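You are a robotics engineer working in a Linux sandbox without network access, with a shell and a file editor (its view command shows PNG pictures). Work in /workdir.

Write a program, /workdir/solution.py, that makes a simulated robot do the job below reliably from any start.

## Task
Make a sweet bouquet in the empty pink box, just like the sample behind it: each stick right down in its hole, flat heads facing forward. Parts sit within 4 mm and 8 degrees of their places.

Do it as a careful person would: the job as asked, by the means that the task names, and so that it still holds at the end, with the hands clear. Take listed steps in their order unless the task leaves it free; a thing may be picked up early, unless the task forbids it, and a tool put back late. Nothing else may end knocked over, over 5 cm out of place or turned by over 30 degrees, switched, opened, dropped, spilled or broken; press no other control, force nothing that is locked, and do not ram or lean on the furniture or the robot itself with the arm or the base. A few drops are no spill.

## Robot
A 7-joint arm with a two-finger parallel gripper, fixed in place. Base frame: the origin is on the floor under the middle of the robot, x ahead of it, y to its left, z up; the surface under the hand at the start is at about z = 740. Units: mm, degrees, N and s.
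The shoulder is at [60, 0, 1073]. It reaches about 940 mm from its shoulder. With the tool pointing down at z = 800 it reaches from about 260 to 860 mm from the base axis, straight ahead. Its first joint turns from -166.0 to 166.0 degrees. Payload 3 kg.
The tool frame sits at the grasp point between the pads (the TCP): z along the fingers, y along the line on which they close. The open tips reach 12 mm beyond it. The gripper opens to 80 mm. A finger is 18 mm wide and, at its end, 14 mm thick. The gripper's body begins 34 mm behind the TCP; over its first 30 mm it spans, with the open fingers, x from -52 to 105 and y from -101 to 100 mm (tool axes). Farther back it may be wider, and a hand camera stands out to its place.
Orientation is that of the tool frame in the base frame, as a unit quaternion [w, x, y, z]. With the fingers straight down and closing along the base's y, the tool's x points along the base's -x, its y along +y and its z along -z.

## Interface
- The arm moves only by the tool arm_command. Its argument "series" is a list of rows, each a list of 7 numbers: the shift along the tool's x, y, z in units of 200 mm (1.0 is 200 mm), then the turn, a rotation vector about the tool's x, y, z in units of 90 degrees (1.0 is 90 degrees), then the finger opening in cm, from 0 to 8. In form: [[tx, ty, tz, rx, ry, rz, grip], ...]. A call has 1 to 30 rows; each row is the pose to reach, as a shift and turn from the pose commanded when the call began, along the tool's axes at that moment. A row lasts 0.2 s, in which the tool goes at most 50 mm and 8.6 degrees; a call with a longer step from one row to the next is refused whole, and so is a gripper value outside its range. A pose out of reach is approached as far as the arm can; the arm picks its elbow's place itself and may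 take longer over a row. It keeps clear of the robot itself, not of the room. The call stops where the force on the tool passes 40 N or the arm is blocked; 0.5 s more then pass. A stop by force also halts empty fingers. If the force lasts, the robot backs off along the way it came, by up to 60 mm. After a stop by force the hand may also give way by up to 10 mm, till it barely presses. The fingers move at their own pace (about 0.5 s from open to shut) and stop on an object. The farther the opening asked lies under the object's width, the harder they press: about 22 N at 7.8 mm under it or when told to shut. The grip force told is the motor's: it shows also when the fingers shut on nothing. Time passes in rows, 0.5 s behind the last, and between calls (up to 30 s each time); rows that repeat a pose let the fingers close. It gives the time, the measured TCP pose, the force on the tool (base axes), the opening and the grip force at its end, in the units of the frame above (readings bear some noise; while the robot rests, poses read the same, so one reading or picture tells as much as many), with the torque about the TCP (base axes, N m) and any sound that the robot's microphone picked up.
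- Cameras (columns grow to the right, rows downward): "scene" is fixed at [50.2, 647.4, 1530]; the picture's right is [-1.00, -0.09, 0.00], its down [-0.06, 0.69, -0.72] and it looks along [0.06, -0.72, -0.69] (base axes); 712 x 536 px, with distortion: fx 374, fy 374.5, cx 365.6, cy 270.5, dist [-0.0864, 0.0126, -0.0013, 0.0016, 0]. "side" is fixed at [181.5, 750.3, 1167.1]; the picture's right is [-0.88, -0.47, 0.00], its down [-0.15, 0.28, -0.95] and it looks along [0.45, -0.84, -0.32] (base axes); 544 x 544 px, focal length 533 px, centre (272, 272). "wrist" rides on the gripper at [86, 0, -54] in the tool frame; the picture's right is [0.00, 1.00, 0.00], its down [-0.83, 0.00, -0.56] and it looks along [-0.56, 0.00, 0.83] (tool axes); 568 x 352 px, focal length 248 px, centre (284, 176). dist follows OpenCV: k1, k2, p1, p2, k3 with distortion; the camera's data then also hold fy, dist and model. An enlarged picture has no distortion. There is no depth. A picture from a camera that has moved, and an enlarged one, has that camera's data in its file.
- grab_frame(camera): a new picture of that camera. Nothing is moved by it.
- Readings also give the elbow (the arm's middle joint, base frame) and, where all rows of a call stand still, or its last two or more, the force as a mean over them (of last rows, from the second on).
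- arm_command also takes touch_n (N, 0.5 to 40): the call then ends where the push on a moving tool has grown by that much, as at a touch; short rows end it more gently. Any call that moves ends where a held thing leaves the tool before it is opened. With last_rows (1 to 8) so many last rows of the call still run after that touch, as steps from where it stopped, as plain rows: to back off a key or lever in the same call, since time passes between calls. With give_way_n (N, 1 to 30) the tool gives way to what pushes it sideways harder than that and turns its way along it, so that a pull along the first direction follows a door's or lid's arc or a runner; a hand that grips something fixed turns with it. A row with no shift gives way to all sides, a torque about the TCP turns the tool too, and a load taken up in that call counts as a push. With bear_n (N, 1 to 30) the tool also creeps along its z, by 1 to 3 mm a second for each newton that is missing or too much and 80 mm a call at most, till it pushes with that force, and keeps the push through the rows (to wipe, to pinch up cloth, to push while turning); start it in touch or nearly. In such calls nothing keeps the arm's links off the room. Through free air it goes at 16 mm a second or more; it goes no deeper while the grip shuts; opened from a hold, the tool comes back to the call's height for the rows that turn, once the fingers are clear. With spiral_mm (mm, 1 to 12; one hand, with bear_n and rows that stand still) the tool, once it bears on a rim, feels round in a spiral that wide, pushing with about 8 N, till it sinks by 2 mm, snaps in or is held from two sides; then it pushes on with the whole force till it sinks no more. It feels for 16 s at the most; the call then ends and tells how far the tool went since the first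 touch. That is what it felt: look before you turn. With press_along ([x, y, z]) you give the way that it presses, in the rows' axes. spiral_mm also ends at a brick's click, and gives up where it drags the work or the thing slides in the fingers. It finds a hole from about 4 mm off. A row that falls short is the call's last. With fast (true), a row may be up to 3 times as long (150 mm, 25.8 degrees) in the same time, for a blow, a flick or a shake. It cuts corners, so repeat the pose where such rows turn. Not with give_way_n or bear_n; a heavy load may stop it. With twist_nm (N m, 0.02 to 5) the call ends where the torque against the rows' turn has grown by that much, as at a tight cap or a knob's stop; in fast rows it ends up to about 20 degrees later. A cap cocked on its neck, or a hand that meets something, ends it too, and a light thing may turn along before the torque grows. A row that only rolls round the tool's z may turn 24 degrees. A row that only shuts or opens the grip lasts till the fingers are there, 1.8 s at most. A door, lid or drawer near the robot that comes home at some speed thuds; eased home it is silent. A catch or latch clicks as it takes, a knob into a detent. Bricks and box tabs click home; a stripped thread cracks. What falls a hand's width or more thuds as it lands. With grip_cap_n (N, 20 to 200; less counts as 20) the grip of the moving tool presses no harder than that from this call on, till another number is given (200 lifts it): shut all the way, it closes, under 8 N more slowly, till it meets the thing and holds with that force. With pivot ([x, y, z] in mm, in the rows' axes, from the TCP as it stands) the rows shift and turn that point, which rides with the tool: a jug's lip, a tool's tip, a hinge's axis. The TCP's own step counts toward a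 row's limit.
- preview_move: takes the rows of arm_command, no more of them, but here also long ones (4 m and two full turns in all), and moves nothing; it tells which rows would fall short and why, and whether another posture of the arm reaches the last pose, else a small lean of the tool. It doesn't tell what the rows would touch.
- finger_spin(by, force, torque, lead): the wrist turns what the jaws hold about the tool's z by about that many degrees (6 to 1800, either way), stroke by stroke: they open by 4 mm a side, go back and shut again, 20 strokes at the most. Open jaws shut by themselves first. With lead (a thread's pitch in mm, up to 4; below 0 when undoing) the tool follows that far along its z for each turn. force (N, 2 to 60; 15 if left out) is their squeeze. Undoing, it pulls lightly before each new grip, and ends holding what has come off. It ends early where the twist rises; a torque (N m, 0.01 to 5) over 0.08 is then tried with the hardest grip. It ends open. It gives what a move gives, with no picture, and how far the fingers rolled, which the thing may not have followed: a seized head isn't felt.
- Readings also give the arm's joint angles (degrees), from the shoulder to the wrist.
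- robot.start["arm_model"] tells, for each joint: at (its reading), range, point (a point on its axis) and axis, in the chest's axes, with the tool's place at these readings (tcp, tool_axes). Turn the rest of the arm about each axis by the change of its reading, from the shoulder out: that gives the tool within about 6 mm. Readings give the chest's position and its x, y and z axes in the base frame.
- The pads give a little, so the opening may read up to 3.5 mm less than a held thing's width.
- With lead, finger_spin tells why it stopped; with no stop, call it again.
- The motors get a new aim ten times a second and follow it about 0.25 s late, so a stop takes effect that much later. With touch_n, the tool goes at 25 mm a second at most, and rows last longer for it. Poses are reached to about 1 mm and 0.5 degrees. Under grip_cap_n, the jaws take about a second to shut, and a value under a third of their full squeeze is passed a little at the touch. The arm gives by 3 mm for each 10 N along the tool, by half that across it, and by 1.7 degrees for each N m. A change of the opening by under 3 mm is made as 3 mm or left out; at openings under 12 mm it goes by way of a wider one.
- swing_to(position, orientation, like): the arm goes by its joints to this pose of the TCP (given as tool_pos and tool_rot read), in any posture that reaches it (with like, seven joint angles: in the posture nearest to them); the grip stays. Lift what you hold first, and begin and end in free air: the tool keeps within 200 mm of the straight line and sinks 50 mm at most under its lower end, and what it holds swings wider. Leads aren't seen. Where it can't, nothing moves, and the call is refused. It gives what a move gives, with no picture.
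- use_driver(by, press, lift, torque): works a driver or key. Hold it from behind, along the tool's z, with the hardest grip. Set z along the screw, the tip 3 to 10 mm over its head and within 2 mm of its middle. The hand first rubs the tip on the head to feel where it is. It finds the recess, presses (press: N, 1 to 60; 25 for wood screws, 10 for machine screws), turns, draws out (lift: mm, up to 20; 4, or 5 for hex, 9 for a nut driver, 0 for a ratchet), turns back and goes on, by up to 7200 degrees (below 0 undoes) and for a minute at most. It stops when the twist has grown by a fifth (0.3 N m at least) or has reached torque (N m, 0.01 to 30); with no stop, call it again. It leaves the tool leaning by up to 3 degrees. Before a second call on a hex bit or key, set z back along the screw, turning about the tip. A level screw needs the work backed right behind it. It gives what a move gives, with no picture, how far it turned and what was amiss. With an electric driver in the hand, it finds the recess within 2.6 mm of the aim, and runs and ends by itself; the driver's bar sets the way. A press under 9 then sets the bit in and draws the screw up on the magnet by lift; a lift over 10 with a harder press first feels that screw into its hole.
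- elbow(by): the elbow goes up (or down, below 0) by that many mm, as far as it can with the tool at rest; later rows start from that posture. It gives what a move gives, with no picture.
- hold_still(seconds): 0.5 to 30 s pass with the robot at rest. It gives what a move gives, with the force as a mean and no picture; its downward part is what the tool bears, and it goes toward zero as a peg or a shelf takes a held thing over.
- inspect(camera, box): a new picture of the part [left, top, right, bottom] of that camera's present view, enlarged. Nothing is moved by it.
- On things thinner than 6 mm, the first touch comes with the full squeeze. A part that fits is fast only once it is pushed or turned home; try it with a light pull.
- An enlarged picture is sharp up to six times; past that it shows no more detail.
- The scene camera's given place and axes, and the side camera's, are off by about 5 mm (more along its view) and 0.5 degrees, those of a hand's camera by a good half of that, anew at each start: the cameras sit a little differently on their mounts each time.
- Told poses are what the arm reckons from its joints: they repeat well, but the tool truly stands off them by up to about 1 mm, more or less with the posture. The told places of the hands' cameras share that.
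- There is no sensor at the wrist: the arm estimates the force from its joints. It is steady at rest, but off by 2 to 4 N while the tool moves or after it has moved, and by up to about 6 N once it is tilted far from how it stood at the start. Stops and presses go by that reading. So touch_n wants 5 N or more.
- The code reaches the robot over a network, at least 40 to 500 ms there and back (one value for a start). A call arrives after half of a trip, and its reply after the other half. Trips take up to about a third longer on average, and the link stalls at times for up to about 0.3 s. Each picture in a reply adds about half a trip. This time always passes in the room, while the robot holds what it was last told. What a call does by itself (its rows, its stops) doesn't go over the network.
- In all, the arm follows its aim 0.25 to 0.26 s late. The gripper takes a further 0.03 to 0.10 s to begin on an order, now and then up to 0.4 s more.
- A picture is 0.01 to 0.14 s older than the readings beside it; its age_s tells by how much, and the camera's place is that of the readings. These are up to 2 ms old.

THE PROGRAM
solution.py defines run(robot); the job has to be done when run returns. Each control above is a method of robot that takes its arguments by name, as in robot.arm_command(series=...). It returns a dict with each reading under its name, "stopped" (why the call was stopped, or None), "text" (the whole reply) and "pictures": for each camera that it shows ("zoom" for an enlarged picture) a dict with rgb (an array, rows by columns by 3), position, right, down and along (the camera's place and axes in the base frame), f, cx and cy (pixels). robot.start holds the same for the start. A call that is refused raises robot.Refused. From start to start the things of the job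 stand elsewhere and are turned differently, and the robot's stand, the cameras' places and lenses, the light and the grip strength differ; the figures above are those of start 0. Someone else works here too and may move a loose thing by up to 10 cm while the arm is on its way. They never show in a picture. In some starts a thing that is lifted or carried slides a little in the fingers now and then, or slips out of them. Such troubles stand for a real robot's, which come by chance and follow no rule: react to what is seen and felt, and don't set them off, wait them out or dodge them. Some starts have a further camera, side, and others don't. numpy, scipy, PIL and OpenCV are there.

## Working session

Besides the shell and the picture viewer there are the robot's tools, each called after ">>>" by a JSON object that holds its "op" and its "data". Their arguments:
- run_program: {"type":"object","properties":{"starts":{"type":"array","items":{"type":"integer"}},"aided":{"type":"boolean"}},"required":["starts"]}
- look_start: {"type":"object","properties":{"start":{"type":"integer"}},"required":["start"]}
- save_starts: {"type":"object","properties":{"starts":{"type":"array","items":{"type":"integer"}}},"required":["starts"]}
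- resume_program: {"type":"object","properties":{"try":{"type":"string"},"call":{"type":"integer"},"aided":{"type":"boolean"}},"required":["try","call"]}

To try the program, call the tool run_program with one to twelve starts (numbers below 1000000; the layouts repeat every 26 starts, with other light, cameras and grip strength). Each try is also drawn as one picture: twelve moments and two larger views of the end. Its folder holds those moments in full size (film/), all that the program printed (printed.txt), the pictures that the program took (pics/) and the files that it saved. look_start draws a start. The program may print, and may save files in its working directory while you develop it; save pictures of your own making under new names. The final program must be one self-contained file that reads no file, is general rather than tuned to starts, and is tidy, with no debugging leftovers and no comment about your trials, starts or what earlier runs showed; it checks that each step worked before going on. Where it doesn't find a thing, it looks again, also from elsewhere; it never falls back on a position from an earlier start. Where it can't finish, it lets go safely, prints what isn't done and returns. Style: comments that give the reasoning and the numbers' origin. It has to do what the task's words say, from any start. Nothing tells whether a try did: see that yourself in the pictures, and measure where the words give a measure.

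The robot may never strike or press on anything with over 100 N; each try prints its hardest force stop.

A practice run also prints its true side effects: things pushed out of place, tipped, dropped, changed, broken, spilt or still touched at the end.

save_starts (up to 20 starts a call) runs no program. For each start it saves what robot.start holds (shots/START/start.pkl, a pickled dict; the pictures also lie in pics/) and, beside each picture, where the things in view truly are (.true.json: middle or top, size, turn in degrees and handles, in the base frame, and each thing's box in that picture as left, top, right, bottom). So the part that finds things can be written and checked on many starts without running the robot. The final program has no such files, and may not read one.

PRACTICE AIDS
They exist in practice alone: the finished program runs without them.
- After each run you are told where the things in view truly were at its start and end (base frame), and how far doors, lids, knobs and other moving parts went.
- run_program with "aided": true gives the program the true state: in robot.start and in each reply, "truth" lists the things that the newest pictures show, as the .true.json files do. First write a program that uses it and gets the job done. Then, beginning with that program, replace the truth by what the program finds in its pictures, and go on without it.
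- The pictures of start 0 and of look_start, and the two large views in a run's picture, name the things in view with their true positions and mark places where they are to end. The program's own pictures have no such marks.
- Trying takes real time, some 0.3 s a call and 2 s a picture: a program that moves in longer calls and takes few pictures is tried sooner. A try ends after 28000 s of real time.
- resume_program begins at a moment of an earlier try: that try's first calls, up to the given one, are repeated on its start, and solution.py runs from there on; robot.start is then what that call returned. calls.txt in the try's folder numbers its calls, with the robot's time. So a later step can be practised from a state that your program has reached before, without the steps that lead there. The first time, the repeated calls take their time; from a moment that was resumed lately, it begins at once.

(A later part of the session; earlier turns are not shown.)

```bash
cd /workdir && sed -n 330,582p src/i_plan.py; cat src/k_run.py; cat mem.py; cat exp_work.py
```

```text
    def shunned(self, tools):
        """The cost of coming near where the hand has failed before."""
        marks = carry(tools, 40 * np.eye(3))
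        return sum(4 * (np.abs(marks - carry(tool, 40 * np.eye(3))).max((1, 2)) < 20) for tool in self.failed)

    def picks(self, sweet, obstacles):
        """The grips by which a sweet can be taken from where it is, and its way out."""
        if self.arm.load:
            return Grips([inverse(self.arm.load.grip)], [self.arm.load.width], [0.0]), None
        found, out = grips_of(sweet.kind)[:0], way_out(sweet, obstacles)
        for choices in (plain_choices, tight_choices):
            if out is not None and (choices is plain_choices or not sweet.holder and found.costs.min(initial=99) > DETOUR):
                grips = grips_of(sweet.kind, choices)
                grips = grips.best(rate_grips(obstacles, grips, sweet.pose, out) + self.shunned(sweet.pose @ grips.holds), 120)
                found = (found + grips).best(0, 120)
        return found, out

    def seats(self, sweet, holder, holes, obstacles):
        """In the box a flat head faces forward, with either face; elsewhere it may turn freely."""
        kind = sweet.kind
        spins = range(0, 360, 180 if holder is self.scene.box and kind is not BALL else 30)
        above = kind.body[kind.body[:, 2] > HOLE_DEPTH + 5 - kind.reach]
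        spots = [Spot(holder.seat(hole, kind) @ pose(turn(spin * EZ)), holder, hole) for hole in holes for spin in spins
                 if hole in self.scene.free_holes(holder) or (holder, hole) == (sweet.holder, sweet.hole)]
        return [spot for spot in spots if (obstacles.to_all(
            carry(spot.pose, above[:, :3]) + np.array([0, 0.5, 1])[:, None, None] * spot.out) - above[:, 3]).min() > 0]

    def goals(self, sweet, holes, obstacles):
        return self.seats(sweet, self.scene.box, [hole for hole in holes if str(self.scene.wanted(hole)) == str(sweet)], obstacles)

    def stand_spots(self, sweet, goals, obstacles):
        """Holes of the stands in which a sweet can be taken anew, by a grip that suits a goal.
        One that is only put aside has no goal yet, and any plain grip will do."""
        spots = [spot for block in self.scene.stands for spot in self.seats(sweet, block, self.scene.free_holes(block), obstacles)]
        grips = grips_of(sweet.kind).best(0, 60)
        grips = grips.best(np.min([rate_grips(obstacles, grips, goal.pose, goal.out) for goal in goals] or [0], 0),
                           30 if sweet.kind is BALL else 8)
        costs = costs_at(spots, grips, obstacles)
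        return priced(spots, (costs if goals else np.minimum(costs, DETOUR)) + DETOUR * (1 + self.detours[str(sweet)] / 2))

    def table_spots(self, sweet, obstacles):
        """Places where a sweet can lie in the open and be taken from beyond its head, by a
        hand that leans 45 degrees, and so leans no more than that when it has righted it."""
        table, kind = self.scene.table, sweet.kind
        heads = lattice(np.arange(-800, 801, 60), np.arange(-800, 801, 60), [table.z + kind.half[1] + 1])
        radius = np.linalg.norm(heads[:, :2], axis=1)
        heads = heads[(radius > 380) & (radius < 760) & (table.inside(heads) > 100)]
        around = lattice(span(-120, 120, 30), span(-120, 120, 30), [45])
        heads = heads[obstacles.to_all(heads[:, None] + around, 40).min(1) > 25]
        heads = heads[np.argsort(np.linalg.norm(heads - self.scene.box.pose[:3, 3], axis=1))[:12:2]]
        spots = [Spot(frame_of(turn(yaw * EZ) @ EX, face * EZ, head))
                 for head in heads for yaw in range(0, 360, 30) for face in (-1, 1)]
        spots = [spot for spot in spots if table.inside(carry(spot.pose, kind.tip)) > 30
                 and obstacles.sweet_room(kind, shifted(spot.pose, 20 * EZ)[None])[0] > 15]
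        grips = grips_of(kind)
        grips = grips[(np.abs(grips.holds[:, 0, 1]) > 0.99) & (np.abs(np.abs(grips.holds[:, 1, 2]) - 0.707) < 0.01)
                      & (grips.holds[:, 2, 2] < 0)]
        return priced(spots, costs_at(spots, grips, obstacles) + DETOUR * (2 + self.detours[str(sweet)]))

    def passable(self, move):
        """Whether the arm has a way to the sweet, and with it to its spot."""
        arm, sweet = self.arm, move.sweet
        start = arm.aim if arm.load else shifted(sweet.pose @ move.hold, move.out)
        goal = shifted(move.spot.pose @ move.hold, move.spot.out)
        load = Load(sweet, inverse(move.hold), move.width)
        if find_way(arm, self.scene.obstacles([sweet]), start, goal, move.width, load) is None:
            return False
        hover = backed(sweet.pose @ move.hold, HOVER)
        return arm.load or find_way(arm, self.scene.obstacles(), arm.aim, hover, move.width + 2 * GAP) is not None

    def first_passable(self, moves):
        return next((move for move in sorted(moves, key=lambda move: move.cost)[:12] if self.passable(move)), None)

    def route(self, sweets, holes, lane=None, aside=False, only_easy=False):
        """A move that takes one of the sweets toward one of the box's holes: straight there if
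        that is easy, else by way of a stand or of the open table, for a better grip. With
        `aside` it is enough that the sweet leaves its place. It is not put down in `lane`."""
        def moves_to(spots, sweet, picks, out, obstacles):
            spots = [spot for spot in spots if not (lane and lane.blocked_by(sweet.kind, spot.pose))]
            if self.arm.load:
                spots = [spot for spot in spots if not (spot.holder and self.arm.load.unsure)
                         and not np.any(self.shunned(spot.pose @ picks.holds))]
            return cheapest_moves(sweet, picks, out, spots, obstacles)

        cases, moves = [], []
        for sweet in sweets:
            obstacles = self.scene.obstacles([sweet])
            goals = self.goals(sweet, holes, obstacles)
            picks, out = self.picks(sweet, obstacles) if goals or aside else ([], None)
            if len(picks):
                cases.append((goals, (sweet, picks, out, obstacles)))
                direct = moves_to(*cases[-1][:1], *cases[-1][1])
                moves += direct
                easy = self.first_passable(move for move in direct if move.cost < 1.5 * DETOUR)
                if easy:
                    return easy
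        if only_easy:
            return None
        for goals, case in cases:
            in_vain = case[0].holder and not aside and self.detours[str(case[0])] > 8
            if not in_vain and (min((move.cost for move in moves), default=np.inf) > 2.5 * DETOUR or case is cases[0][1]):
                moves += moves_to(self.stand_spots(case[0], goals, case[3]), *case)
        for _, case in cases:
            sweet, picks, _, obstacles = case
            handy = ((picks.costs < DETOUR) & (picks.holds[:, 2, 2] < -0.7)).any() and not self.arm.load
            if min((move.cost for move in moves), default=np.inf) > 3 * DETOUR and not sweet.holder and (lane or not handy):
                moves += moves_to(self.table_spots(sweet, obstacles), *case)
        return self.first_passable(moves)

    def drags(self, sweet, obstacles):
        """Drags after which a sweet is much easier to take, the best first."""
        if sweet.holder or sweet.kind is BALL or self.detours[str(sweet)] > 8 or way_out(sweet, obstacles) is None:
            return []
        now = self.picks(sweet, obstacles)[0].costs.min(initial=np.inf)
        drags = straight_drags(sweet, obstacles) if now > 2 * DETOUR else []
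        grips = grips_of(sweet.kind)
        grips = grips[np.isfinite(leaning(sweet.pose @ grips.holds)) & (np.abs((sweet.pose @ grips.holds)[:, 2, 1]) < 0.3)]
        ends = costs_at([Spot(drag.place) for drag in drags], grips, obstacles)
        for drag, end in zip(drags, ends):
            drag.cost += DETOUR + 2 * end + np.sum(self.shunned(drag.tool[None]))
        return sorted((drag for drag, end in zip(drags, ends) if end < now - DETOUR), key=lambda drag: drag.cost)

    def drag(self, sweets):
        drags = [drag for sweet in sweets for drag in self.drags(sweet, self.scene.obstacles([sweet]))[:3]]
        return next((drag for drag in sorted(drags, key=lambda drag: drag.cost) if find_way(
            self.arm, self.scene.obstacles(), self.arm.aim, shifted(drag.tool, HOVER * EZ), 0)), None)

    def lanes(self, sweet, holes, movable):
        """The picks, drags and ways into the box that would be much easier without the movable
        sweets, each with its cost."""
        model, bare, full = self.arm.model, self.scene.obstacles([sweet, *movable]), self.scene.obstacles([sweet])
        if self.scene.placed(sweet):
            yield from grip_lanes(model, sweet, self.pinches(sweet, bare)[1], 2 * EZ)
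            return
        picks, out = self.picks(sweet, bare)
        picks = picks[picks.costs < self.picks(sweet, full)[0].costs.min(initial=np.inf) - DETOUR]
        yield from grip_lanes(model, sweet, picks[:20], out)
        yield from ((drag.cost, drag.lane(model)) for drag in self.drags(sweet, bare)[:8])
        grips = grips_of(sweet.kind).best(0, 60)
        now = costs_at(self.goals(sweet, holes, full), grips, full).min(initial=np.inf)
        for goal in self.goals(sweet, holes, bare)[:4] if now > 2 * DETOUR else ():
            puts = grips.best(rate_grips(bare, grips, goal.pose, goal.out), 6)
            yield from grip_lanes(model, Sweet(sweet.kind, sweet.colour, goal.pose), puts[puts.costs < now - DETOUR], goal.out)

    def unblock(self, sweets, holes):
        """A move that takes another sweet out of the lane that the fewest block. One that is
        in its place in the box counts double, as it has to go back."""
        scene, options = self.scene, []
        for sweet in sweets:
            movable = [other for other in scene.sweets if (other in scene.kit() or scene.placed(other))
                       and other is not sweet and self.detours[str(other)] <= 8]
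            for cost, lane in self.lanes(sweet, holes, movable):
                blockers = [other for other in movable if lane.blocked_by(other.kind, other.pose)]
                options.append((cost + DETOUR * sum(1 + scene.placed(other) for other in blockers), lane, blockers))
        for _, lane, blockers in sorted((option for option in options if option[2]), key=lambda option: option[0])[:5]:
            move = self.route(blockers, holes, lane, aside=True) or self.drag(blockers)
            if move:
                return move
        return None

    def advance(self, sweets, holes, aside=False):
        """A move that brings one of the sweets nearer to the box: itself, or what is in its way."""
        move = self.route(sweets, holes, aside=aside)
        if move is None or move.cost > 4.5 * DETOUR:
            move = self.drag(sweets) or self.unblock(sweets, holes) or move
        return move

    def pinches(self, sweet, obstacles):
        """The seat nearest to how a sweet stands in its hole, and the grips that set it right
        there: on its faces, if it has any."""
        seat, grips = self.scene.box.seat(sweet.hole, sweet.kind), grips_of(sweet.kind)
        if sweet.kind is BALL:
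            seat = frame_of(seat[:3, 2], sweet.pose[:3, 1], seat[:3, 3])
        else:
            seat = frame_of(seat[:3, 2], seat[:3, 1] * np.sign(seat[:3, 1] @ sweet.pose[:3, 1]), seat[:3, 3])
            grips = grips[on_faces(sweet.kind, grips.holds)]
        return seat, grips.best(np.maximum(*(rate_grips(obstacles, grips, place, 2 * EZ) for place in (sweet.pose, seat)))
                                + self.shunned(sweet.pose @ grips.holds), 6)

    def righting(self, sweet):
        """A pinch that sets a sweet right. If it is plainly wrong and hemmed in, its neighbours
        have to make way."""
        seat, grips = self.pinches(sweet, self.scene.obstacles([sweet]))
        for hold, width, cost in zip(grips.holds, grips.widths, grips.costs):
            if find_way(self.arm, self.scene.obstacles(), self.arm.aim, backed(sweet.pose @ hold, HOVER), width + 2 * GAP):
                return Move(sweet, hold, width, 2 * EZ, Spot(seat, self.scene.box, sweet.hole), cost)
        return self.unblock([sweet], []) if sweet.fault > 1.5 else None

    def later(self, holes):
        """The obstacles as they will be when these holes are filled and the kit is gone."""
        box = self.scene.box
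        filled = [Sweet(one.kind, one.colour, box.seat(one.hole, one.kind)) for one in self.scene.pattern if one.hole in holes]
        return self.scene.obstacles(self.scene.kit(), filled)

    def urgent(self, sweet, rows):
        """Whether a loose sweet had better be fetched before the next row goes into the box:
        because it stands on end and may topple, because it is hard to take and the arm will need the
        room over the box, which only the balls leave free, or because those before it would shut it in."""
        if abs(sweet.pose[2, 2]) > 0.35:
            return True
        if self.scene.wanted(rows[0][0]).kind.reach > BALL.reach:
            if self.picks(sweet, self.scene.obstacles([sweet]))[0].costs.min(initial=np.inf) > 2 * DETOUR:
                return True
        if self.scene.box.distance(sweet.pose[:3, 3]) > 160:
            return False
        last = max(i for i, row in enumerate(rows) if str(sweet) in [str(self.scene.wanted(hole)) for hole in row])
        now, then = (self.picks(sweet, self.later(holes))[0].costs.min(initial=np.inf) for holes in ([], sum(rows[:last + 1], [])))
        return then >= max(now + 3, DETOUR)

    def cost_as_last(self, hole, holes):
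        """What it costs to fill a hole after the other ones."""
        kind, obstacles = self.scene.wanted(hole).kind, self.later(set(holes) - {hole})
        return costs_at([Spot(self.scene.box.seat(hole, kind), self.scene.box)], grips_of(kind).best(0, 150), obstacles)[0]

    def layers(self, row):
        """Splits a row so that the holes which their neighbours would shut in come first."""
        costs = np.array([self.cost_as_last(hole, row) for hole in row])
        hard = [hole for hole, cost in zip(row, costs) if cost > max(DETOUR, costs.min() + 1)]
        return (self.layers(hard) if hard else []) + [[hole for hole in row if hole not in hard]]

    def rows(self):
        """The holes still to be filled, row by row. The front row may come last if the hand
        can still get at it then: in the stand its sweets are hemmed in by taller ones."""
        holes = self.scene.unfilled()
        rows = [[hole for hole in row if hole in holes] for row in self.scene.box.rows() if set(row) & set(holes)]
        if len(rows) > 1 and rows[0] == [0] and self.cost_as_last(0, holes) < 1.5 * DETOUR:
            rows.append(rows.pop(0))
        return self.layers(rows[0]) + rows[1:] if rows else []

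    def next_move(self):
        """The move to make now, or None if there is nothing more that can be done."""
        def needed(holes):
            sorts = {str(self.scene.wanted(hole)) for hole in holes}
            return sorted((sweet for sweet in self.scene.kit() if str(sweet) in sorts), key=lambda sweet: bool(sweet.holder))

        for sweet in self.scene.sweets:
            if sweet.fault > 1 and self.scene.placed(sweet) and self.rightings[sweet.hole] < 3 and not self.arm.load:
                move = self.righting(sweet)
                if move:
                    return move
        rows = self.rows()
        if not rows:
            return None
        now = rows[0] + [0] * (rows[-1] == [0])
        if self.arm.load:
            return self.route([self.arm.load.sweet], now, aside=True)
        urgent = [sweet for sweet in needed(sum(rows, [])) if not sweet.holder and self.urgent(sweet, rows)]
        move = urgent and self.advance(urgent, now, aside=True)
        move = move or rows[0] != now and self.route(needed([0]), [0], only_easy=True)
        for row in rows:
            move = move or self.advance(needed(row), row)
        return move or None


def run(robot):
    worker = Worker(robot)
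    try:
        worker.work()
    except (Unfinished, Surprise, robot.Refused) as reason:
        print(f"Stopped: {reason}.")
    scene = worker.scene
    for _ in range(3 if scene.table and scene.table.found else 0):
        try:
            worker.leave()
            break
        except (Surprise, robot.Refused) as reason:
            print(f"While leaving: {reason}.")
    for hole in scene.free_holes(scene.sample):
        print(f"Not done: the sample's hole {hole} could not be read.")
    for hole in scene.unfilled():
        print(f"Not done: the {scene.wanted(hole)} for hole {hole} is not in its place.")
    amiss = [sweet for sweet in scene.sweets if sweet.fault > 1.25 and scene.placed(sweet)]
    for sweet in amiss:
        print(f"Not sure: the {sweet} in hole {sweet.hole} may stand too high or turned.")
    if scene.pattern and not scene.unfilled() and not amiss:
        print(f"The bouquet is made: {len(scene.pattern)} sweets stand as in the sample.")
import sys,resource,tracemalloc
from rv import *
r=Run(sys.argv[1],False); S=r.at(int(sys.argv[2])); t=time.time()
print('before',resource.getrusage(0).ru_maxrss/1e3)
m=S.planner.next_move(); print(m and describe(m),round(time.time()-t),'s peak',resource.getrusage(0).ru_maxrss/1e3)

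import pickle,time,traceback,sys,os,glob
def describe(m):
    if isinstance(m,Drag): return f"{m.sweet} DRAG {np.round(m.by[:2])} lean {angle_between(m.tool[:3,2],-EZ):.0f} cost {m.cost:.1f}"
    t0=m.sweet.pose@m.hold; t1=m.spot.pose@m.hold
    c=np.abs(m.hold[:3,1]); fam='stick' if m.width<5 else 'ball' if m.sweet.kind is BALL else 'face' if c[1]>.9 else 'long' if c[2]>.9 else 'edge'
    src='loose' if not m.sweet.holder else m.sweet.holder.name+str(m.sweet.hole)
    return f"{m.sweet} {src}->{m.spot.holder.name if m.spot.holder else 'table'} {m.spot.hole} {fam} tilt {angle_between(m.hold[:3,2],-EZ):.0f} lean {angle_between(t0[:3,2],-EZ):.0f},{angle_between(t1[:3,2],-EZ):.0f} cost {m.cost:.1f}"
PICS=[]; STATES=[]; CALLS=[]
def state(S):
    sc=S.scene; hs=[h for h in sc.holders() if h.name!='plinth']
    def H(h): return None if h is None or h not in hs else hs.index(h)
    def sw(s): return (s.kind.name,s.colour,s.pose,H(s.holder),s.hole,s.quality)
    L=S.arm.load
    return dict(error=S.camera.error,wood=S.camera.wood,z=sc.table.z,holders=[(h.name,h.pose) for h in hs],sweets=[sw(s) for s in sc.sweets+sc.pattern],
        flags=[(s.fault,s.seen_close) for s in sc.sweets+sc.pattern],aim=S.arm.aim,opening=S.arm.opening,reading={k:v for k,v in S.arm.reading.items() if k!='pictures'},
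        load=L and (sw(L.sweet),L.grip,L.taken,L.width,L.unsure),failed=list(S.planner.failed),detours=dict(S.planner.detours),rightings=dict(S.planner.rightings),
        calls=getattr(S.robot,'calls',0),pics=len(PICS))
def restore(S,W,table):
    sc=S.scene; t=Table.__new__(Table); t.__dict__.update(table); t.z=W['z']; sc.table=t; H=[]
    for n,p in W['holders']:
        if n=='plinth': continue
        h={'box':sc.box,'sample':sc.sample}.get(n) or stand(); h.pose=p; H.append(h)
        if n=='stand': sc.stands.append(h)
    K={k.name:k for k in KINDS}
    def sw(k,c,p,h,hole,q):
        s=Sweet(K[k],c,p,None if h is None else H[h],hole); s.quality=q; return s
    for e,f in zip(W['sweets'],W.get('flags') or [(False,True)]*99):
        s=sw(*e); s.fault,s.seen_close=f; (sc.pattern if s.holder is sc.sample else sc.sweets).append(s)
    S.camera.error,S.camera.wood,S.camera.calibrated=W['error'],W['wood'],True
    if 'opening' in W:
        S.arm.aim,S.arm.opening,S.arm.reading=W['aim'],W['opening'],W['reading']
        if W['load']: L=S.arm.load=Load(sw(*W['load'][0]),W['load'][1],W['load'][3]); L.taken,L.unsure=W['load'][2],W['load'][4]
        S.planner.failed,S.planner.detours,S.planner.rightings=W['failed'],Counter(W['detours']),Counter(W['rightings'])
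class Proxy:
    def __init__(self,robot): self._r,self.calls,self.start,self.Refused=robot,0,robot.start,robot.Refused
    def __getattr__(self,name):
        f=getattr(self._r,name)
        def call(**k):
            self.calls+=1; r=f(**k); CALLS.append((name,k,{a:b for a,b in r.items() if a not in ('pictures','text')})); return r
        return call
LAST={}
def true_things(robot):
    T=robot.grab_frame(camera='scene').get('truth')
    if isinstance(T,dict): T=T.get('things',T)
    return T or []
def watch(robot):
    if 'truth' not in robot.start: return
    T=true_things(robot); old=LAST.get('T'); LAST['T']=T
    for t in T if old else []:
        d=min([np.linalg.norm(np.subtract(t['centre'],o['centre'])) for o in old if o['name']==t['name']],default=999)
        if d>4: print('      TRUE moved',t['name'],t['centre'],'yaw',t['yaw'],'tilt',t['tilt'],round(d))
def verdict(robot,sc):
    if 'truth' not in robot.start or sc.box.pose is None: return ''
    T=true_things(robot); b=[t for t in T if 'box' in t['name']][0]; box=bouquet_box('b'); box.pose=pose(sc.box.pose[:3,:3],(*b['centre'][:2],785)); out=[]; worst=[0,0,0]
    for s in sc.pattern:
        seat=box.seat(s.hole,s.kind); c=carry(seat,(s.kind.half[2]-s.kind.reach)/2*EZ)
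        t=min([t for t in T if t['name'].startswith(s.kind.name)],key=lambda t:np.linalg.norm(t['centre']-c),default=None)
        if t is None: out.append(f'{s.hole}:unseen'); continue
        e=(t['centre']-c)@box.pose[:3,:3]; dt=t['tilt']-angle_between(seat[:3,2],EZ); dy=0 if s.kind is BALL else wrap(t['yaw']-b['yaw'],180)
        print('   TRUE',s.hole,s,e.round(1),'tilt',round(dt,1),'yaw',dy); worst=np.maximum(worst,[np.linalg.norm(e),abs(dt),abs(dy)])
        if np.linalg.norm(e)>4 or abs(dy)>6: out.append(f'{s.hole}:{np.linalg.norm(e):.1f}/{dy:.0f}')
    return f'TRUE worst {np.round(worst,1)} {out}'
final_run=run
def run(robot):
    t0=time.time(); out=sys.stdout; sys.stdout=open('log.txt','w',buffering=1); np.set_printoptions(suppress=True,linewidth=200)
    robot=Proxy(robot); init,winit,survey,nextm=View.__init__,Worker.__init__,Worker.survey,Planner.next_move; me=[]; mode=MODE
    if isinstance(mode,tuple):
        OLD=pickle.load(open(f'/workdir/runs/{mode[0]}/states.pkl','rb')); robot.start=OLD['start']; old=next(w for w in OLD['states'] if w['calls']==mode[1]); robot.calls=mode[1]
    def keep(self,picture,camera,opening,load=None):
        init(self,picture,camera,opening,load); PICS.append((picture,opening,load and (load.sweet.kind.name,load.sweet.colour,load.grip,load.taken,load.width)))
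    def born(self,r): winit(self,r); me.append(self)
    def save(): pickle.dump(dict(start=robot.start,states=STATES,calls=CALLS,table=me[0].scene.table.__dict__),open('states.pkl','wb'))
    def first(self,*a):
        if self.scene.table is None and mode=='pre':
            keys=pickle.load(open('/workdir/v/keys.pkl','rb')); now=np.r_[robot.start['joint angles'],robot.start['pictures']['wrist']['rgb'].mean((0,1))]
            W=pickle.load(open(f'/workdir/v/w/full{keys[min(keys,key=lambda k:np.abs(np.array(k)-now).sum())]}.pkl','rb')); restore(self,dict(W,z=W['table']['z']),W['table']); return
        if self.scene.table is None and isinstance(mode,tuple): restore(self,old,OLD['table']); return
        t=time.time(); n=len(PICS); survey(self,*a); log('SURVEY',*a,'pics',n,len(PICS),round(time.time()-t),'s lacking',self.scene.lacking(self.arm.load),[f'{s} {np.round(s.pose[:3,3])} q{s.quality:.2f}' for s in self.scene.sweets if not s.holder])
    def plan(self):
        if len(STATES)>48: raise Unfinished('dev cap')
        watch(robot); STATES.append(state(me[0])); save(); t=time.time(); m=nextm(self); print(f'#{len(STATES)-1} call {robot.calls} pic {len(PICS)} plan {time.time()-t:.0f}s',end=' ' if m else '\n'); return m
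    View.__init__,Worker.__init__,Worker.survey,Planner.next_move=keep,born,first,plan
    err=''
    try: final_run(robot)
    except Exception as e: print(traceback.format_exc()); err=repr(e)
    S=me[0]; last=open('log.txt').read().splitlines()[-1][:100]
    try: err+=verdict(robot,S.scene)
    except Exception as e: print(traceback.format_exc())
    sys.stdout=out; STATES.append(state(S)); save(); pickle.dump(PICS,open('pics.pkl','wb'))
    L=open('log.txt').read().splitlines()
    print('t',round(time.time()-t0),'MB',__import__('resource').getrusage(0).ru_maxrss//1000,'pics',len(PICS),'steps',len(STATES),'surprises',sum('SURPRISE' in l for l in L),'unfilled',S.scene.unfilled(),err,last)
```

```bash
cd /workdir && cat runs/029_start123/log.txt | cut -c1-220; cat rv.py; cat src/g_room.py
```

```text
      settle 32.9 32.9
      settle 38.2 30.0
      settle 35.9 26.0
SURVEY pics 0 36 511 s lacking [] ['blue swirl [674. 147. 783.] q0.91', 'pink swirl [ 777. -298.  747.] q0.88', 'orange toffee [729. 216. 748.] q0.81', 'orange toffee [ 753. -405.  748.] q0.85', 'red ball [ 501. -286.  7
#0 call 80 pic 36 plan 15s green ball stand8->box 3 ball tilt 15 lean 16,17 cost 0.5
   holder True [ 0.4 -0.4] 0.0
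   sight 97.5 [ 0.3 -0.8 -0.3] [ 0.3 -0.7  0.1]
   shut True 26.1 27.1 [1.  1.  2.1] [-0.2  0.   0.3]
   load True turn [-0.2  0.8 -0.1] tip [1.  0.2 0.2] w 26.1 at [40. -0. 60.]
   holder True [0.  0.2] 0.0
   down -0.5 True [-1.1  2.6  1.5]
   sight 100.0 [-0.3  1.3 -0.2] [-0.8 -0.9  0. ]
      TRUE moved ball lollipop [666.0, -73.0, 794.0] yaw 152.0 tilt 3 223
#1 call 97 pic 40 plan 12s red ball stand2->box 5 ball tilt 0 lean 1,14 cost 0.0
   holder True [0.8 0.3] 0.0
   sight 87.5 [ 0.4  0.1 -0.2] [-0.3 -0.1 -0. ]
   shut True 25.7 27.1 [-0.6  1.2  0.5] [-0.4  0.5 -0.1]
   load True turn [-0.6  0.4  0. ] tip [ 0.4  0.7 -0. ] w 25.7 at [-0. 40. -0.]
   holder True [-0.1  0.1] 0.0
   down -1.5 False [-1.2  1.7  2.3]
   sight 100.0 [-0.1  0.2 -0.2] [-0.1  0.2  0. ]
      TRUE moved ball lollipop [672.0, 4.0, 792.0] yaw 83.0 tilt 16 77
#2 call 114 pic 44 plan 20s yellow ball stand0->box 4 ball tilt 15 lean 16,8 cost 0.5
   holder True [-0.6  1.1] 0.0
   sight 92.5 [ 0.2 -0.3  0.1] [-0.2  0.3  0. ]
   shut True 25.7 27.1 [0.4 2.3 1.3] [-0.3  0.  -0.3]
   load True turn [-0.1  0.4  0. ] tip [ 0.4  0.1 -0.1] w 25.7 at [80.  0. -0.]
   holder True [-0.  -0.3] 0.0
   down -0.3 False [0. 1. 5.]
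   sight 80.0 [-0.3  0.9  0.3] [-0.7 -0.3 -0. ]
      TRUE moved ball lollipop [669.0, -34.0, 793.0] yaw -5.0 tilt 10 38
#3 call 131 pic 48 plan 16s yellow ball loose->stand 7 ball tilt 61 lean 35,61 cost 13.7
      settle 45.0 45.0
   sight 92.5 [ 0.5 -1.3  0. ] [-0.5  1.2  0. ]
   shut True 26.1 27.1 [-0.7 -0.3 -0.3] [ 0.4 -0.2  0.2]
      settle 34.0 34.0
   holder True [-1.7 -1.6] 0.0
   down -0.1 True [ 1.3 -2.   0.4]
   sight 77.8 [-0.1  0.1 -0.9] [ 0.1  0.1 -0. ]
      TRUE moved ball lollipop [543.0, -332.0, 785.0] yaw 153.0 tilt 1 68
#4 call 149 pic 51 plan 11s yellow ball stand7->box 2 ball tilt 0 lean 0,7 cost 0.0
      settle 41.8 19.5
   holder True [1.3 2.1] 0.0
   sight 87.5 [-0.1 -0.5  0.1] [-0.4 -0.2  0. ]
   shut True 25.7 27.1 [-0.3 -0.1  0.6] [ 0.  -0.1  0.4]
   load True turn [-0.1  0.2  0. ] tip [ 0.2  0.1 -0. ] w 25.7 at [40. -0. 60.]
   holder True [1.1 0.2] 0.1
   down -0.8 False [-0.7  0.8  3.2]
   sight 82.5 [-0.1 -1.   0. ] [ 0.  -0.9  0. ]
      TRUE moved ball lollipop [664.0, -115.0, 793.0] yaw 89.0 tilt 10 42
#5 call 167 pic 55 plan 11s red ball loose->table None ball tilt 81 lean 10,15 cost 21.5
   sight 60.0 [ 0.4 -0.3  0. ] [-0.3 -0.6  0. ]
   shut True 26.9 27.1 [-0.6 -0.4 -0.5] [-0.   0.2 -0.3]
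      stop 9.4 [-0.2  0.4 -0.5]
   down 7.0 True [-0.8 -0.2 -0.4]
      settle 48.9 48.9
   lies [-2.3  1.9 -1. ] 24.8 83.3
      TRUE moved ball lollipop [324.0, -219.0, 753.0] yaw 145.0 tilt 90 186
#6 call 186 pic 58 plan 5s red ball loose->box 1 ball tilt 30 lean 38,19 cost 4.1
   sight 85.0 [-0.4 -0.8  0. ] [ 0.6 -4.6 -1.8]
   shut True 25.7 27.1 [-0.9  3.8  1. ] [0.  0.6 0.1]
   load True turn [ 1.   9.9 -2. ] tip [10.6 -2.2 -5.5] w 25.4 at [ -0. -40.  60.]
   holder True [ 0.4 -0.4] 0.1
      stop 25.6 [-0.8  1.9  0.5]
   down 23.1 True [-1.   1.9  0.5]
   load True turn [ 3.7  0.  -2. ] tip [ 0.2 -5.   0.4] w 25.4 at [ -0. -40.  60.]
   holder True [-0.  -0.2] 0.0
      stop 21.4 [-0.2  1.1  1.6]
   down 18.8 True [-0.5  0.6  1.7]
   down -2.7 False [-1.1  1.2  1. ]
   sight 12.2 [-0.3  0.3 -0.1] [-0.1 -0.3 -0. ]
SURPRISE a red ball is not as it should be
      settle 31.8 31.8
      settle 36.6 7.7
SURVEY [ 660.8 -159.8  819.3] pics 64 69 20 s lacking [] ['blue swirl [674. 146. 783.] q0.91', 'pink swirl [ 777. -299.  747.] q0.88', 'orange toffee [728. 214. 748.] q0.81', 'orange toffee [ 753. -406.  748.] q0.85', 'r
      TRUE moved ball lollipop [664.0, -136.0, 794.0] yaw -26.0 tilt 79 21
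#7 call 226 pic 69 plan 5s red ball loose->box 1 ball tilt 15 lean 4,7 cost 8.3
   sight 27.0 [0.8 0.4 0. ] [ 0. -0. -0.]
   shut True 26.1 27.1 [-0.7 -0.1 -1. ] [-0.2  0.  -0.2]
   load False turn [0. 0. 0.] tip [0. 0. 0.] w 26.1 at [-80.  -0.  60.]
   holder True [-2.6 -0.4] 1.1
   down -2.5 False [-0.3  1.8 -0.4]
   down -10.2 False [-0.3 -0.2 -0.5]
SURPRISE a red ball did not go into its hole
      settle 30.2 30.2
SURVEY [ 659.4 -160.1  819.3] pics 72 75 21 s lacking [] ['blue swirl [675. 147. 783.] q0.91', 'pink swirl [ 778. -298.  747.] q0.88', 'orange toffee [729. 216. 748.] q0.81', 'orange toffee [ 753. -406.  748.] q0.85']
      TRUE moved ball lollipop [662.0, -74.0, 794.0] yaw 151.0 tilt 4 4
      TRUE moved ball lollipop [685.0, -230.0, 1075.0] yaw 129.0 tilt 93 297
#8 call 252 pic 75 plan 3s
      settle 34.5 25.4
      settle 32.7 32.7
      settle 36.3 36.2
SURVEY pics 75 89 78 s lacking [] ['blue swirl [674. 146. 783.] q0.91', 'pink swirl [ 777. -298.  747.] q0.88', 'orange toffee [729. 217. 748.] q0.81', 'orange toffee [ 753. -406.  748.] q0.85']
      TRUE moved ball lollipop [597.0, 57.0, 1075.0] yaw 156.0 tilt 85 297
#9 call 284 pic 89 plan 3s
      stop 18.0 [0.2 1.7 1. ]
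Not done: the pink bow for hole 0 is not in its place.
Not done: the red ball for hole 1 is not in its place.
Not done: the blue swirl for hole 6 is not in its place.
Not done: the pink swirl for hole 7 is not in its place.
Not done: the pink swirl for hole 8 is not in its place.
Not done: the blue swirl for hole 9 is not in its place.
Not done: the gold star for hole 10 is not in its place.
Not done: the orange toffee for hole 11 is not in its place.
Not done: the orange toffee for hole 12 is not in its place.
Not done: the orange toffee for hole 13 is not in its place.
Not done: the gold star for hole 14 is not in its place.
   TRUE 1 red ball [38.7 -1.8 -0.8] tilt -3.0 yaw 0
   TRUE 5 red ball [ 0.7 -0.6 -1.8] tilt 2.0 yaw 0
   TRUE 3 green ball [ 1.4  1.1 -0. ] tilt 4.0 yaw 0
   TRUE 4 yellow ball [ 1.5  0.8 -1. ] tilt 3.0 yaw 0
   TRUE 2 yellow ball [-0.4 -1.8 -1. ] tilt 4.0 yaw 0
   TRUE 0 pink bow [285.6 118.3  -8.5] tilt 0.0 yaw 8.0
   TRUE 9 blue swirl [118.9  -8.5 -32.3] tilt 78.0 yaw 70.0
   TRUE 6 blue swirl [-121.     9.4   -8.3] tilt -10.0 yaw 5.0
   TRUE 13 orange toffee [ 196.1 -103.4  -92.4] tilt 81.3 yaw -88.0
   TRUE 12 orange toffee [ 242.4 -103.4  -93. ] tilt 90.0 yaw -88.0
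   TRUE 7 pink swirl [-165.1    9.4   -8.9] tilt -2.0 yaw 5.0
   TRUE 11 orange toffee [ 288.7 -103.4  -92.4] tilt 81.3 yaw -88.0
   TRUE 14 gold star [201.1 -36.4  -6.8] tilt -15.0 yaw 8.0
   TRUE 10 gold star [-91.2 -82.4  -6.8] tilt -15.0 yaw 5.0
   TRUE 8 pink swirl [163.   -8.5 -32.9] tilt 86.0 yaw 70.0
from dev import *
import lib
exec(open('/workdir/exp_work.py').read().split('class Proxy')[0])
class R: pass
class Run:
    def __init__(self,d,pics=True):
        self.D=pickle.load(open(f'/workdir/runs/{d}/states.pkl','rb')); self.states=self.D['states']
        self.P=pickle.load(open(f'/workdir/runs/{d}/pics.pkl','rb')) if pics else None
    def at(self,k):
        r=R(); r.start=self.D['start']; S=Worker(r); restore(S,self.states[k],self.D['table']); return S
    def view(self,i,S):
        p,o,l=self.P[i]; L=None
        if l: L=Load(Sweet({k.name:k for k in KINDS}[l[0]],l[1],None),l[2],l[4]); L.taken=l[3]
        v=View(p,S.camera,o,L); v.load=L; return v
def dots(im,v,pts,k,col=(0,255,0),r=1):
    for p in v.project(pts): cv2.circle(im,tuple(int(c) for c in np.clip((p+.5)*k-.5,-9999,9999).round()),r,col,-1)
def overlay(v,S,k=2,sweets=True):
    im=draw(v,S.scene.sweets if sweets else [],k)
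    for h in S.scene.holders():
        if h.name!='plinth':
            dots(im,v,carry(h.pose,h.outline()[0]),k)
            dots(im,v,carry(h.pose,(h.holes[:,None,:3,3]+MOUTH_RADIUS*ring(1,1,12)[:,[0,2,1]]).reshape(-1,3)),k)
    return im


# ---------------------------------------------------------------- keeping clear

FAR = 25.0          # more room than this counts for nothing
NEED = 2.0          # room at the work: about 1 mm each for the arm and for what it has seen
FINGER_POINTS, PALM_POINTS = box_points(FINGER, 99), box_points(PALM, 45)
LINK_RADII = np.repeat([56, 80], [4, 6])


def link_balls(model, q):
    """The middles of the balls that stand for the last link, the wrist and the forearm."""
    tools, points, axes = model.forward(q)
    elbow, wrist = points[:, 3], points[:, 5]
    return np.stack([backed(tools, by)[:, :3, 3] for by in (140, 175, 210, 245)]
                    + [wrist + side * 45 * axes[:, 5] for side in (-1, 1)]
                    + [wrist + share * (elbow - wrist) for share in (0.25, 0.5, 0.75, 1)], 1)


class Obstacles:
    """What the arm has to keep clear of. Rooms are in mm, for stacks of poses. Fingertips
    may come 2 mm nearer to a level top than to anything else, since its height is known
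    best; the rest of the hand stays 3 mm farther off, the arm's links by their thickness."""

    def __init__(self, model, table, holders, sweets):
        self.model, self.table, self.holders = model, table, holders
        rims = [carry(holder.pose, holder.outline(4)[0]) for holder in holders]
        self.balls = np.vstack([[0, 0, 0, 0]] + [sweet.body() for sweet in sweets]
                               + [np.c_[rim, np.zeros(len(rim))] for rim in rims])
        self.tree = cKDTree(self.balls[:, :3])

    def to_solids(self, points):
        """Distance from the table, the walls, the pillars and the blocks."""
        room = np.minimum(points[..., 2] - self.table.z, self.table.distance(points))
        for holder in self.holders:
            near = np.abs(points - holder.pose[:3, 3]).max(-1) < 240
            near &= points[..., 2] < holder.pose[2, 3] + 4 * FAR
            room[near] = np.minimum(room[near], holder.distance(points[near]))
        return room

    def to_balls(self, points, limit=FAR):
        distance, index = self.tree.query(points, distance_upper_bound=limit + STICK_RADIUS)
        return np.minimum(distance - self.balls[index % len(self.balls), 3], limit)

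    def to_all(self, points, limit=FAR):
        return np.minimum(self.to_solids(points), self.to_balls(points, limit))

    def hand_room(self, tools, openings):
        openings = np.broadcast_to(openings, len(tools))
        finger = FINGER_POINTS + openings[:, None, None] / 2 * EY
        fingers = carry(tools, np.concatenate([finger, finger * (1, -1, 1)], 1))
        room = np.minimum(self.to_solids(fingers).min(1) + 2, self.to_solids(carry(tools, PALM_POINTS)).min(1) - 3)
        return np.minimum(room, hand_to_balls(tools, openings, self.balls))

    def links_room(self, q):
        return (self.to_all(link_balls(self.model, q), LINK_RADII.max() + FAR) - LINK_RADII).min(1)

    def arm_room(self, tools):
        """The room with the elbow up, and those postures; -1 within 2 degrees of a joint's limit."""
        q, slack = self.model.posture(tools)
        return np.where(slack > 2, self.links_room(q), -1), q

    def sweet_room(self, kind, places):
        return (self.to_all(carry(places, kind.body[:, :3])) - kind.body[:, 3]).min(1)

    def in_sight(self, target, eyes):
        """Whether the lines from a target to the eyes are free, but for the first 35 mm."""
        lines = target + unit(eyes - target)[:, None] * np.arange(35, 260, 8)[:, None]
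        return self.to_all(lines).min(1) > 6


def hand_to_balls(tools, openings, balls):
    """The room between the hand and small balls. All its boxes lie within x = 27 +- 79, y = +-105 and z = -145 to 12."""
    if len(tools) > 64:         # in small batches, which take little memory and few of the balls
        return np.concatenate([hand_to_balls(tools[i:i + 64], openings[i:i + 64], balls) for i in range(0, len(tools), 64)])
    room = np.full(len(tools), FAR)
    low, high = tools[:, :3, 3].min(0) - 200, tools[:, :3, 3].max(0) + 200
    balls = balls[((balls[:, :3] > low) & (balls[:, :3] < high)).all(1)]
    local = carry(inverse(tools), balls[:, :3])
    x, y, z = np.moveaxis(local, -1, 0)
    which, ball = np.nonzero((np.abs(x - 27) < 79 + FAR) & (np.abs(y) < 105 + FAR) & (z > -145 - FAR) & (z < 12 + FAR))
    local = local[which, ball]
    from_pad = np.c_[local[:, 0], np.abs(local[:, 1]) - openings[which] / 2, local[:, 2]]
    distances = [box_distance(np.abs(points - box.mean(0)) - (box[1] - box[0]) / 2) - margin
                 for points, boxes, margin in ((from_pad, FINGER, 0), (local, PALM, 3)) for box in boxes]
    np.minimum.at(room, which, functools.reduce(np.minimum, distances) - balls[ball, 3])
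    return room


class Load:
    """A sweet in the hand: its pose in the tool frame, now and as it was taken."""

    def __init__(self, sweet, grip, width):
        self.sweet, self.grip, self.taken, self.width = sweet, grip, grip, width
        self.unsure = False     # it has not gone into a hole, so it may not lie as it seems to


def stations_above(tool, load=None):
    """A pose and poses higher up, also nearer to the base and more upright, as reach and
    walls may ask for. A leaning stick may have to go along its own line, past its neighbours."""
    inward = -unit(tool[:3, 3] * (1, 1, 0))
    lean, _ = lean_and_yaw(tool[:3, :3])
    found = [tool]
    for height, (way, share) in itertools.product((930, 1000, 1080, 1150), ((0, 0), (70, 0.3), (180, 0.7))):
        if height > tool[2, 3] - way / 3:
            place = (*(tool[:3, 3] + way * inward)[:2], max(height, tool[2, 3]))
            found.append(pose(turn(-share * lean) @ tool[:3, :3], place))
    line = (tool @ load.grip)[:3, 2] if load else -tool[:3, 2]
    if 4 < angle_between(line, EZ) < 50:
        found += [shifted(tool, by * line) for by in (90, 140)]
    return np.array(found)


def find_way(arm, obstacles, start, goal, opening, load=None):
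    """The shortest clear way from pose to pose, over a station above each end. Gives the
    poses to go to, one after the other, or None."""
    def rooms(tools):
        room = np.minimum(obstacles.arm_room(tools)[0], obstacles.hand_room(tools, opening))
        return np.minimum(room, obstacles.sweet_room(load.sweet.kind, tools @ load.grip)) if load else room

    ends = np.array([start, goal])
    first, last = arm.model.posture(ends)[0]
    first = arm.joints() if np.array_equal(start, arm.aim) else first
    at_ends = np.minimum(rooms(ends) - 1, NEED)

    def asked(tools):
        """The room asked for grows to 12 mm away from the ends, where the arm goes faster."""
        moved = np.linalg.norm(carry(tools, 100 * np.eye(3))[:, None] - carry(ends, 100 * np.eye(3)), axis=-1).max(-1)
        return np.minimum((at_ends + 0.12 * moved).min(1), 12)

    checked = {}

    def leg_clear(a, b):
        key = a.tobytes() + b.tobytes()
        if key not in checked:
            tools = arm.path(a, b, step=10, degrees=3.5)
            checked[key] = (rooms(tools) >= asked(tools)).all()
        return checked[key]

    def arm_follows(legs):
        """With the elbow as it will wander. Up to 70 degrees of that can be taken back."""
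        tools = np.concatenate([arm.path(a, b, step=20, degrees=6) for a, b in legs])
        q = arm.model.track(first, tools)
        return (q is not None and np.abs(q[-1] - last).max() < max(70, np.abs(q[0] - arm.model.posture(tools[:1])[0]).max())
                and (obstacles.links_room(q) >= np.minimum(asked(tools), obstacles.links_room(q[:1])) - 10).all())

    def length(legs):
        return sum(np.linalg.norm((b - a)[:3, 3]) + 30 for a, b in legs)

    outs, ins = ([tools[0], *tools[1:][(rooms(tools) >= asked(tools))[1:]]]
                 for tools in (stations_above(end, load) for end in ends))
    ways = sorted(([(a, b) for a, b in ((start, out), (out, into), (into, goal)) if np.any(a != b)]
                   for out in outs for into in ins), key=length)
    free = (legs for legs in ways if all(leg_clear(*leg) for leg in legs[:1] + legs[:0:-1]))
    return next(([b for _, b in legs] for legs in itertools.islice(free, 12) if not legs or arm_follows(legs)), None)


def backdrops(obstacles, tool, load):
    """Poses near the given one and turned like it, from which the camera sees the held stick
    against bare wood; the nearest first."""
    table, kind = obstacles.table, load.sweet.kind
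    shifts = lattice(span(-200, 200, 40), span(-200, 200, 40), (0, 60, 120))
    shifts = shifts[np.argsort(np.linalg.norm(shifts, axis=1))]
    points = carry(tool @ load.grip, np.outer((0.6, 0.8, 1, 1.15), kind.tip))
    lines = points + span(0, 600, 10)[:, None, None] * unit(points - (tool @ MOUNT)[:3, 3]) + shifts[:, None, None]
    room = np.min([obstacles.to_balls(lines) - 8, table.distance(lines), table.inside(lines)]
                  + [holder.distance(lines) - 8 for holder in obstacles.holders if holder.shade == "white"], 0)
    ended = lines[..., 2] < table.z
    tools = shifted(tool, shifts[((room > 0) | ended).all((1, 2)) & ended[:, -1].all(1)])
    if not len(tools):
        return tools
    room = np.min([obstacles.hand_room(tools, load.width), obstacles.arm_room(tools)[0],
                   obstacles.sweet_room(kind, tools @ load.grip)], 0)
    return tools[room > 12]


def view_poses(arm, obstacles, target, distance, wanted):
    """Tool poses from which the camera looks at a target, as nearly as can be from the
    wanted direction; the best first. The target lies 6 degrees off the picture's middle,
    away from the fingers."""
    aside = unit(np.cross(wanted, (0.3, 0.9, 0.1)))
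    offs = [(0, 0)] + list(itertools.product((14, 28, 42), range(0, 360, 45)))
    ways = np.array([turn(about * wanted) @ turn(off * aside) @ wanted for off, about in offs])
    ways = ways[ways[:, 2] > 0.55]
    rolls = pose(turn(np.arange(0, 360, 20)[:, None] * EZ) @ turn(-6 * EX))
    tools = (frame_of(-ways, (0.3, 0.9, 0), target + distance * ways)[:, None] @ rolls @ inverse(MOUNT)).reshape(-1, 4, 4)
    cost = np.repeat(angle_between(ways, wanted) + 25 * ~obstacles.in_sight(target, target + distance * ways), len(rolls))
    lean = angle_between(tools[:, :3, 2], -EZ)
    room, q = obstacles.arm_room(tools)
    cost += 0.5 * np.maximum(lean - 30, 0) + 0.06 * np.abs(q - arm.joints()).max(1)
    if arm.load:
        room = np.minimum(room, obstacles.sweet_room(arm.load.sweet.kind, tools @ arm.load.grip))
    good = (lean < 55) & (np.minimum(room, obstacles.hand_room(tools, arm.span())) > 15)
    return tools[good][np.argsort(cost[good])]
```

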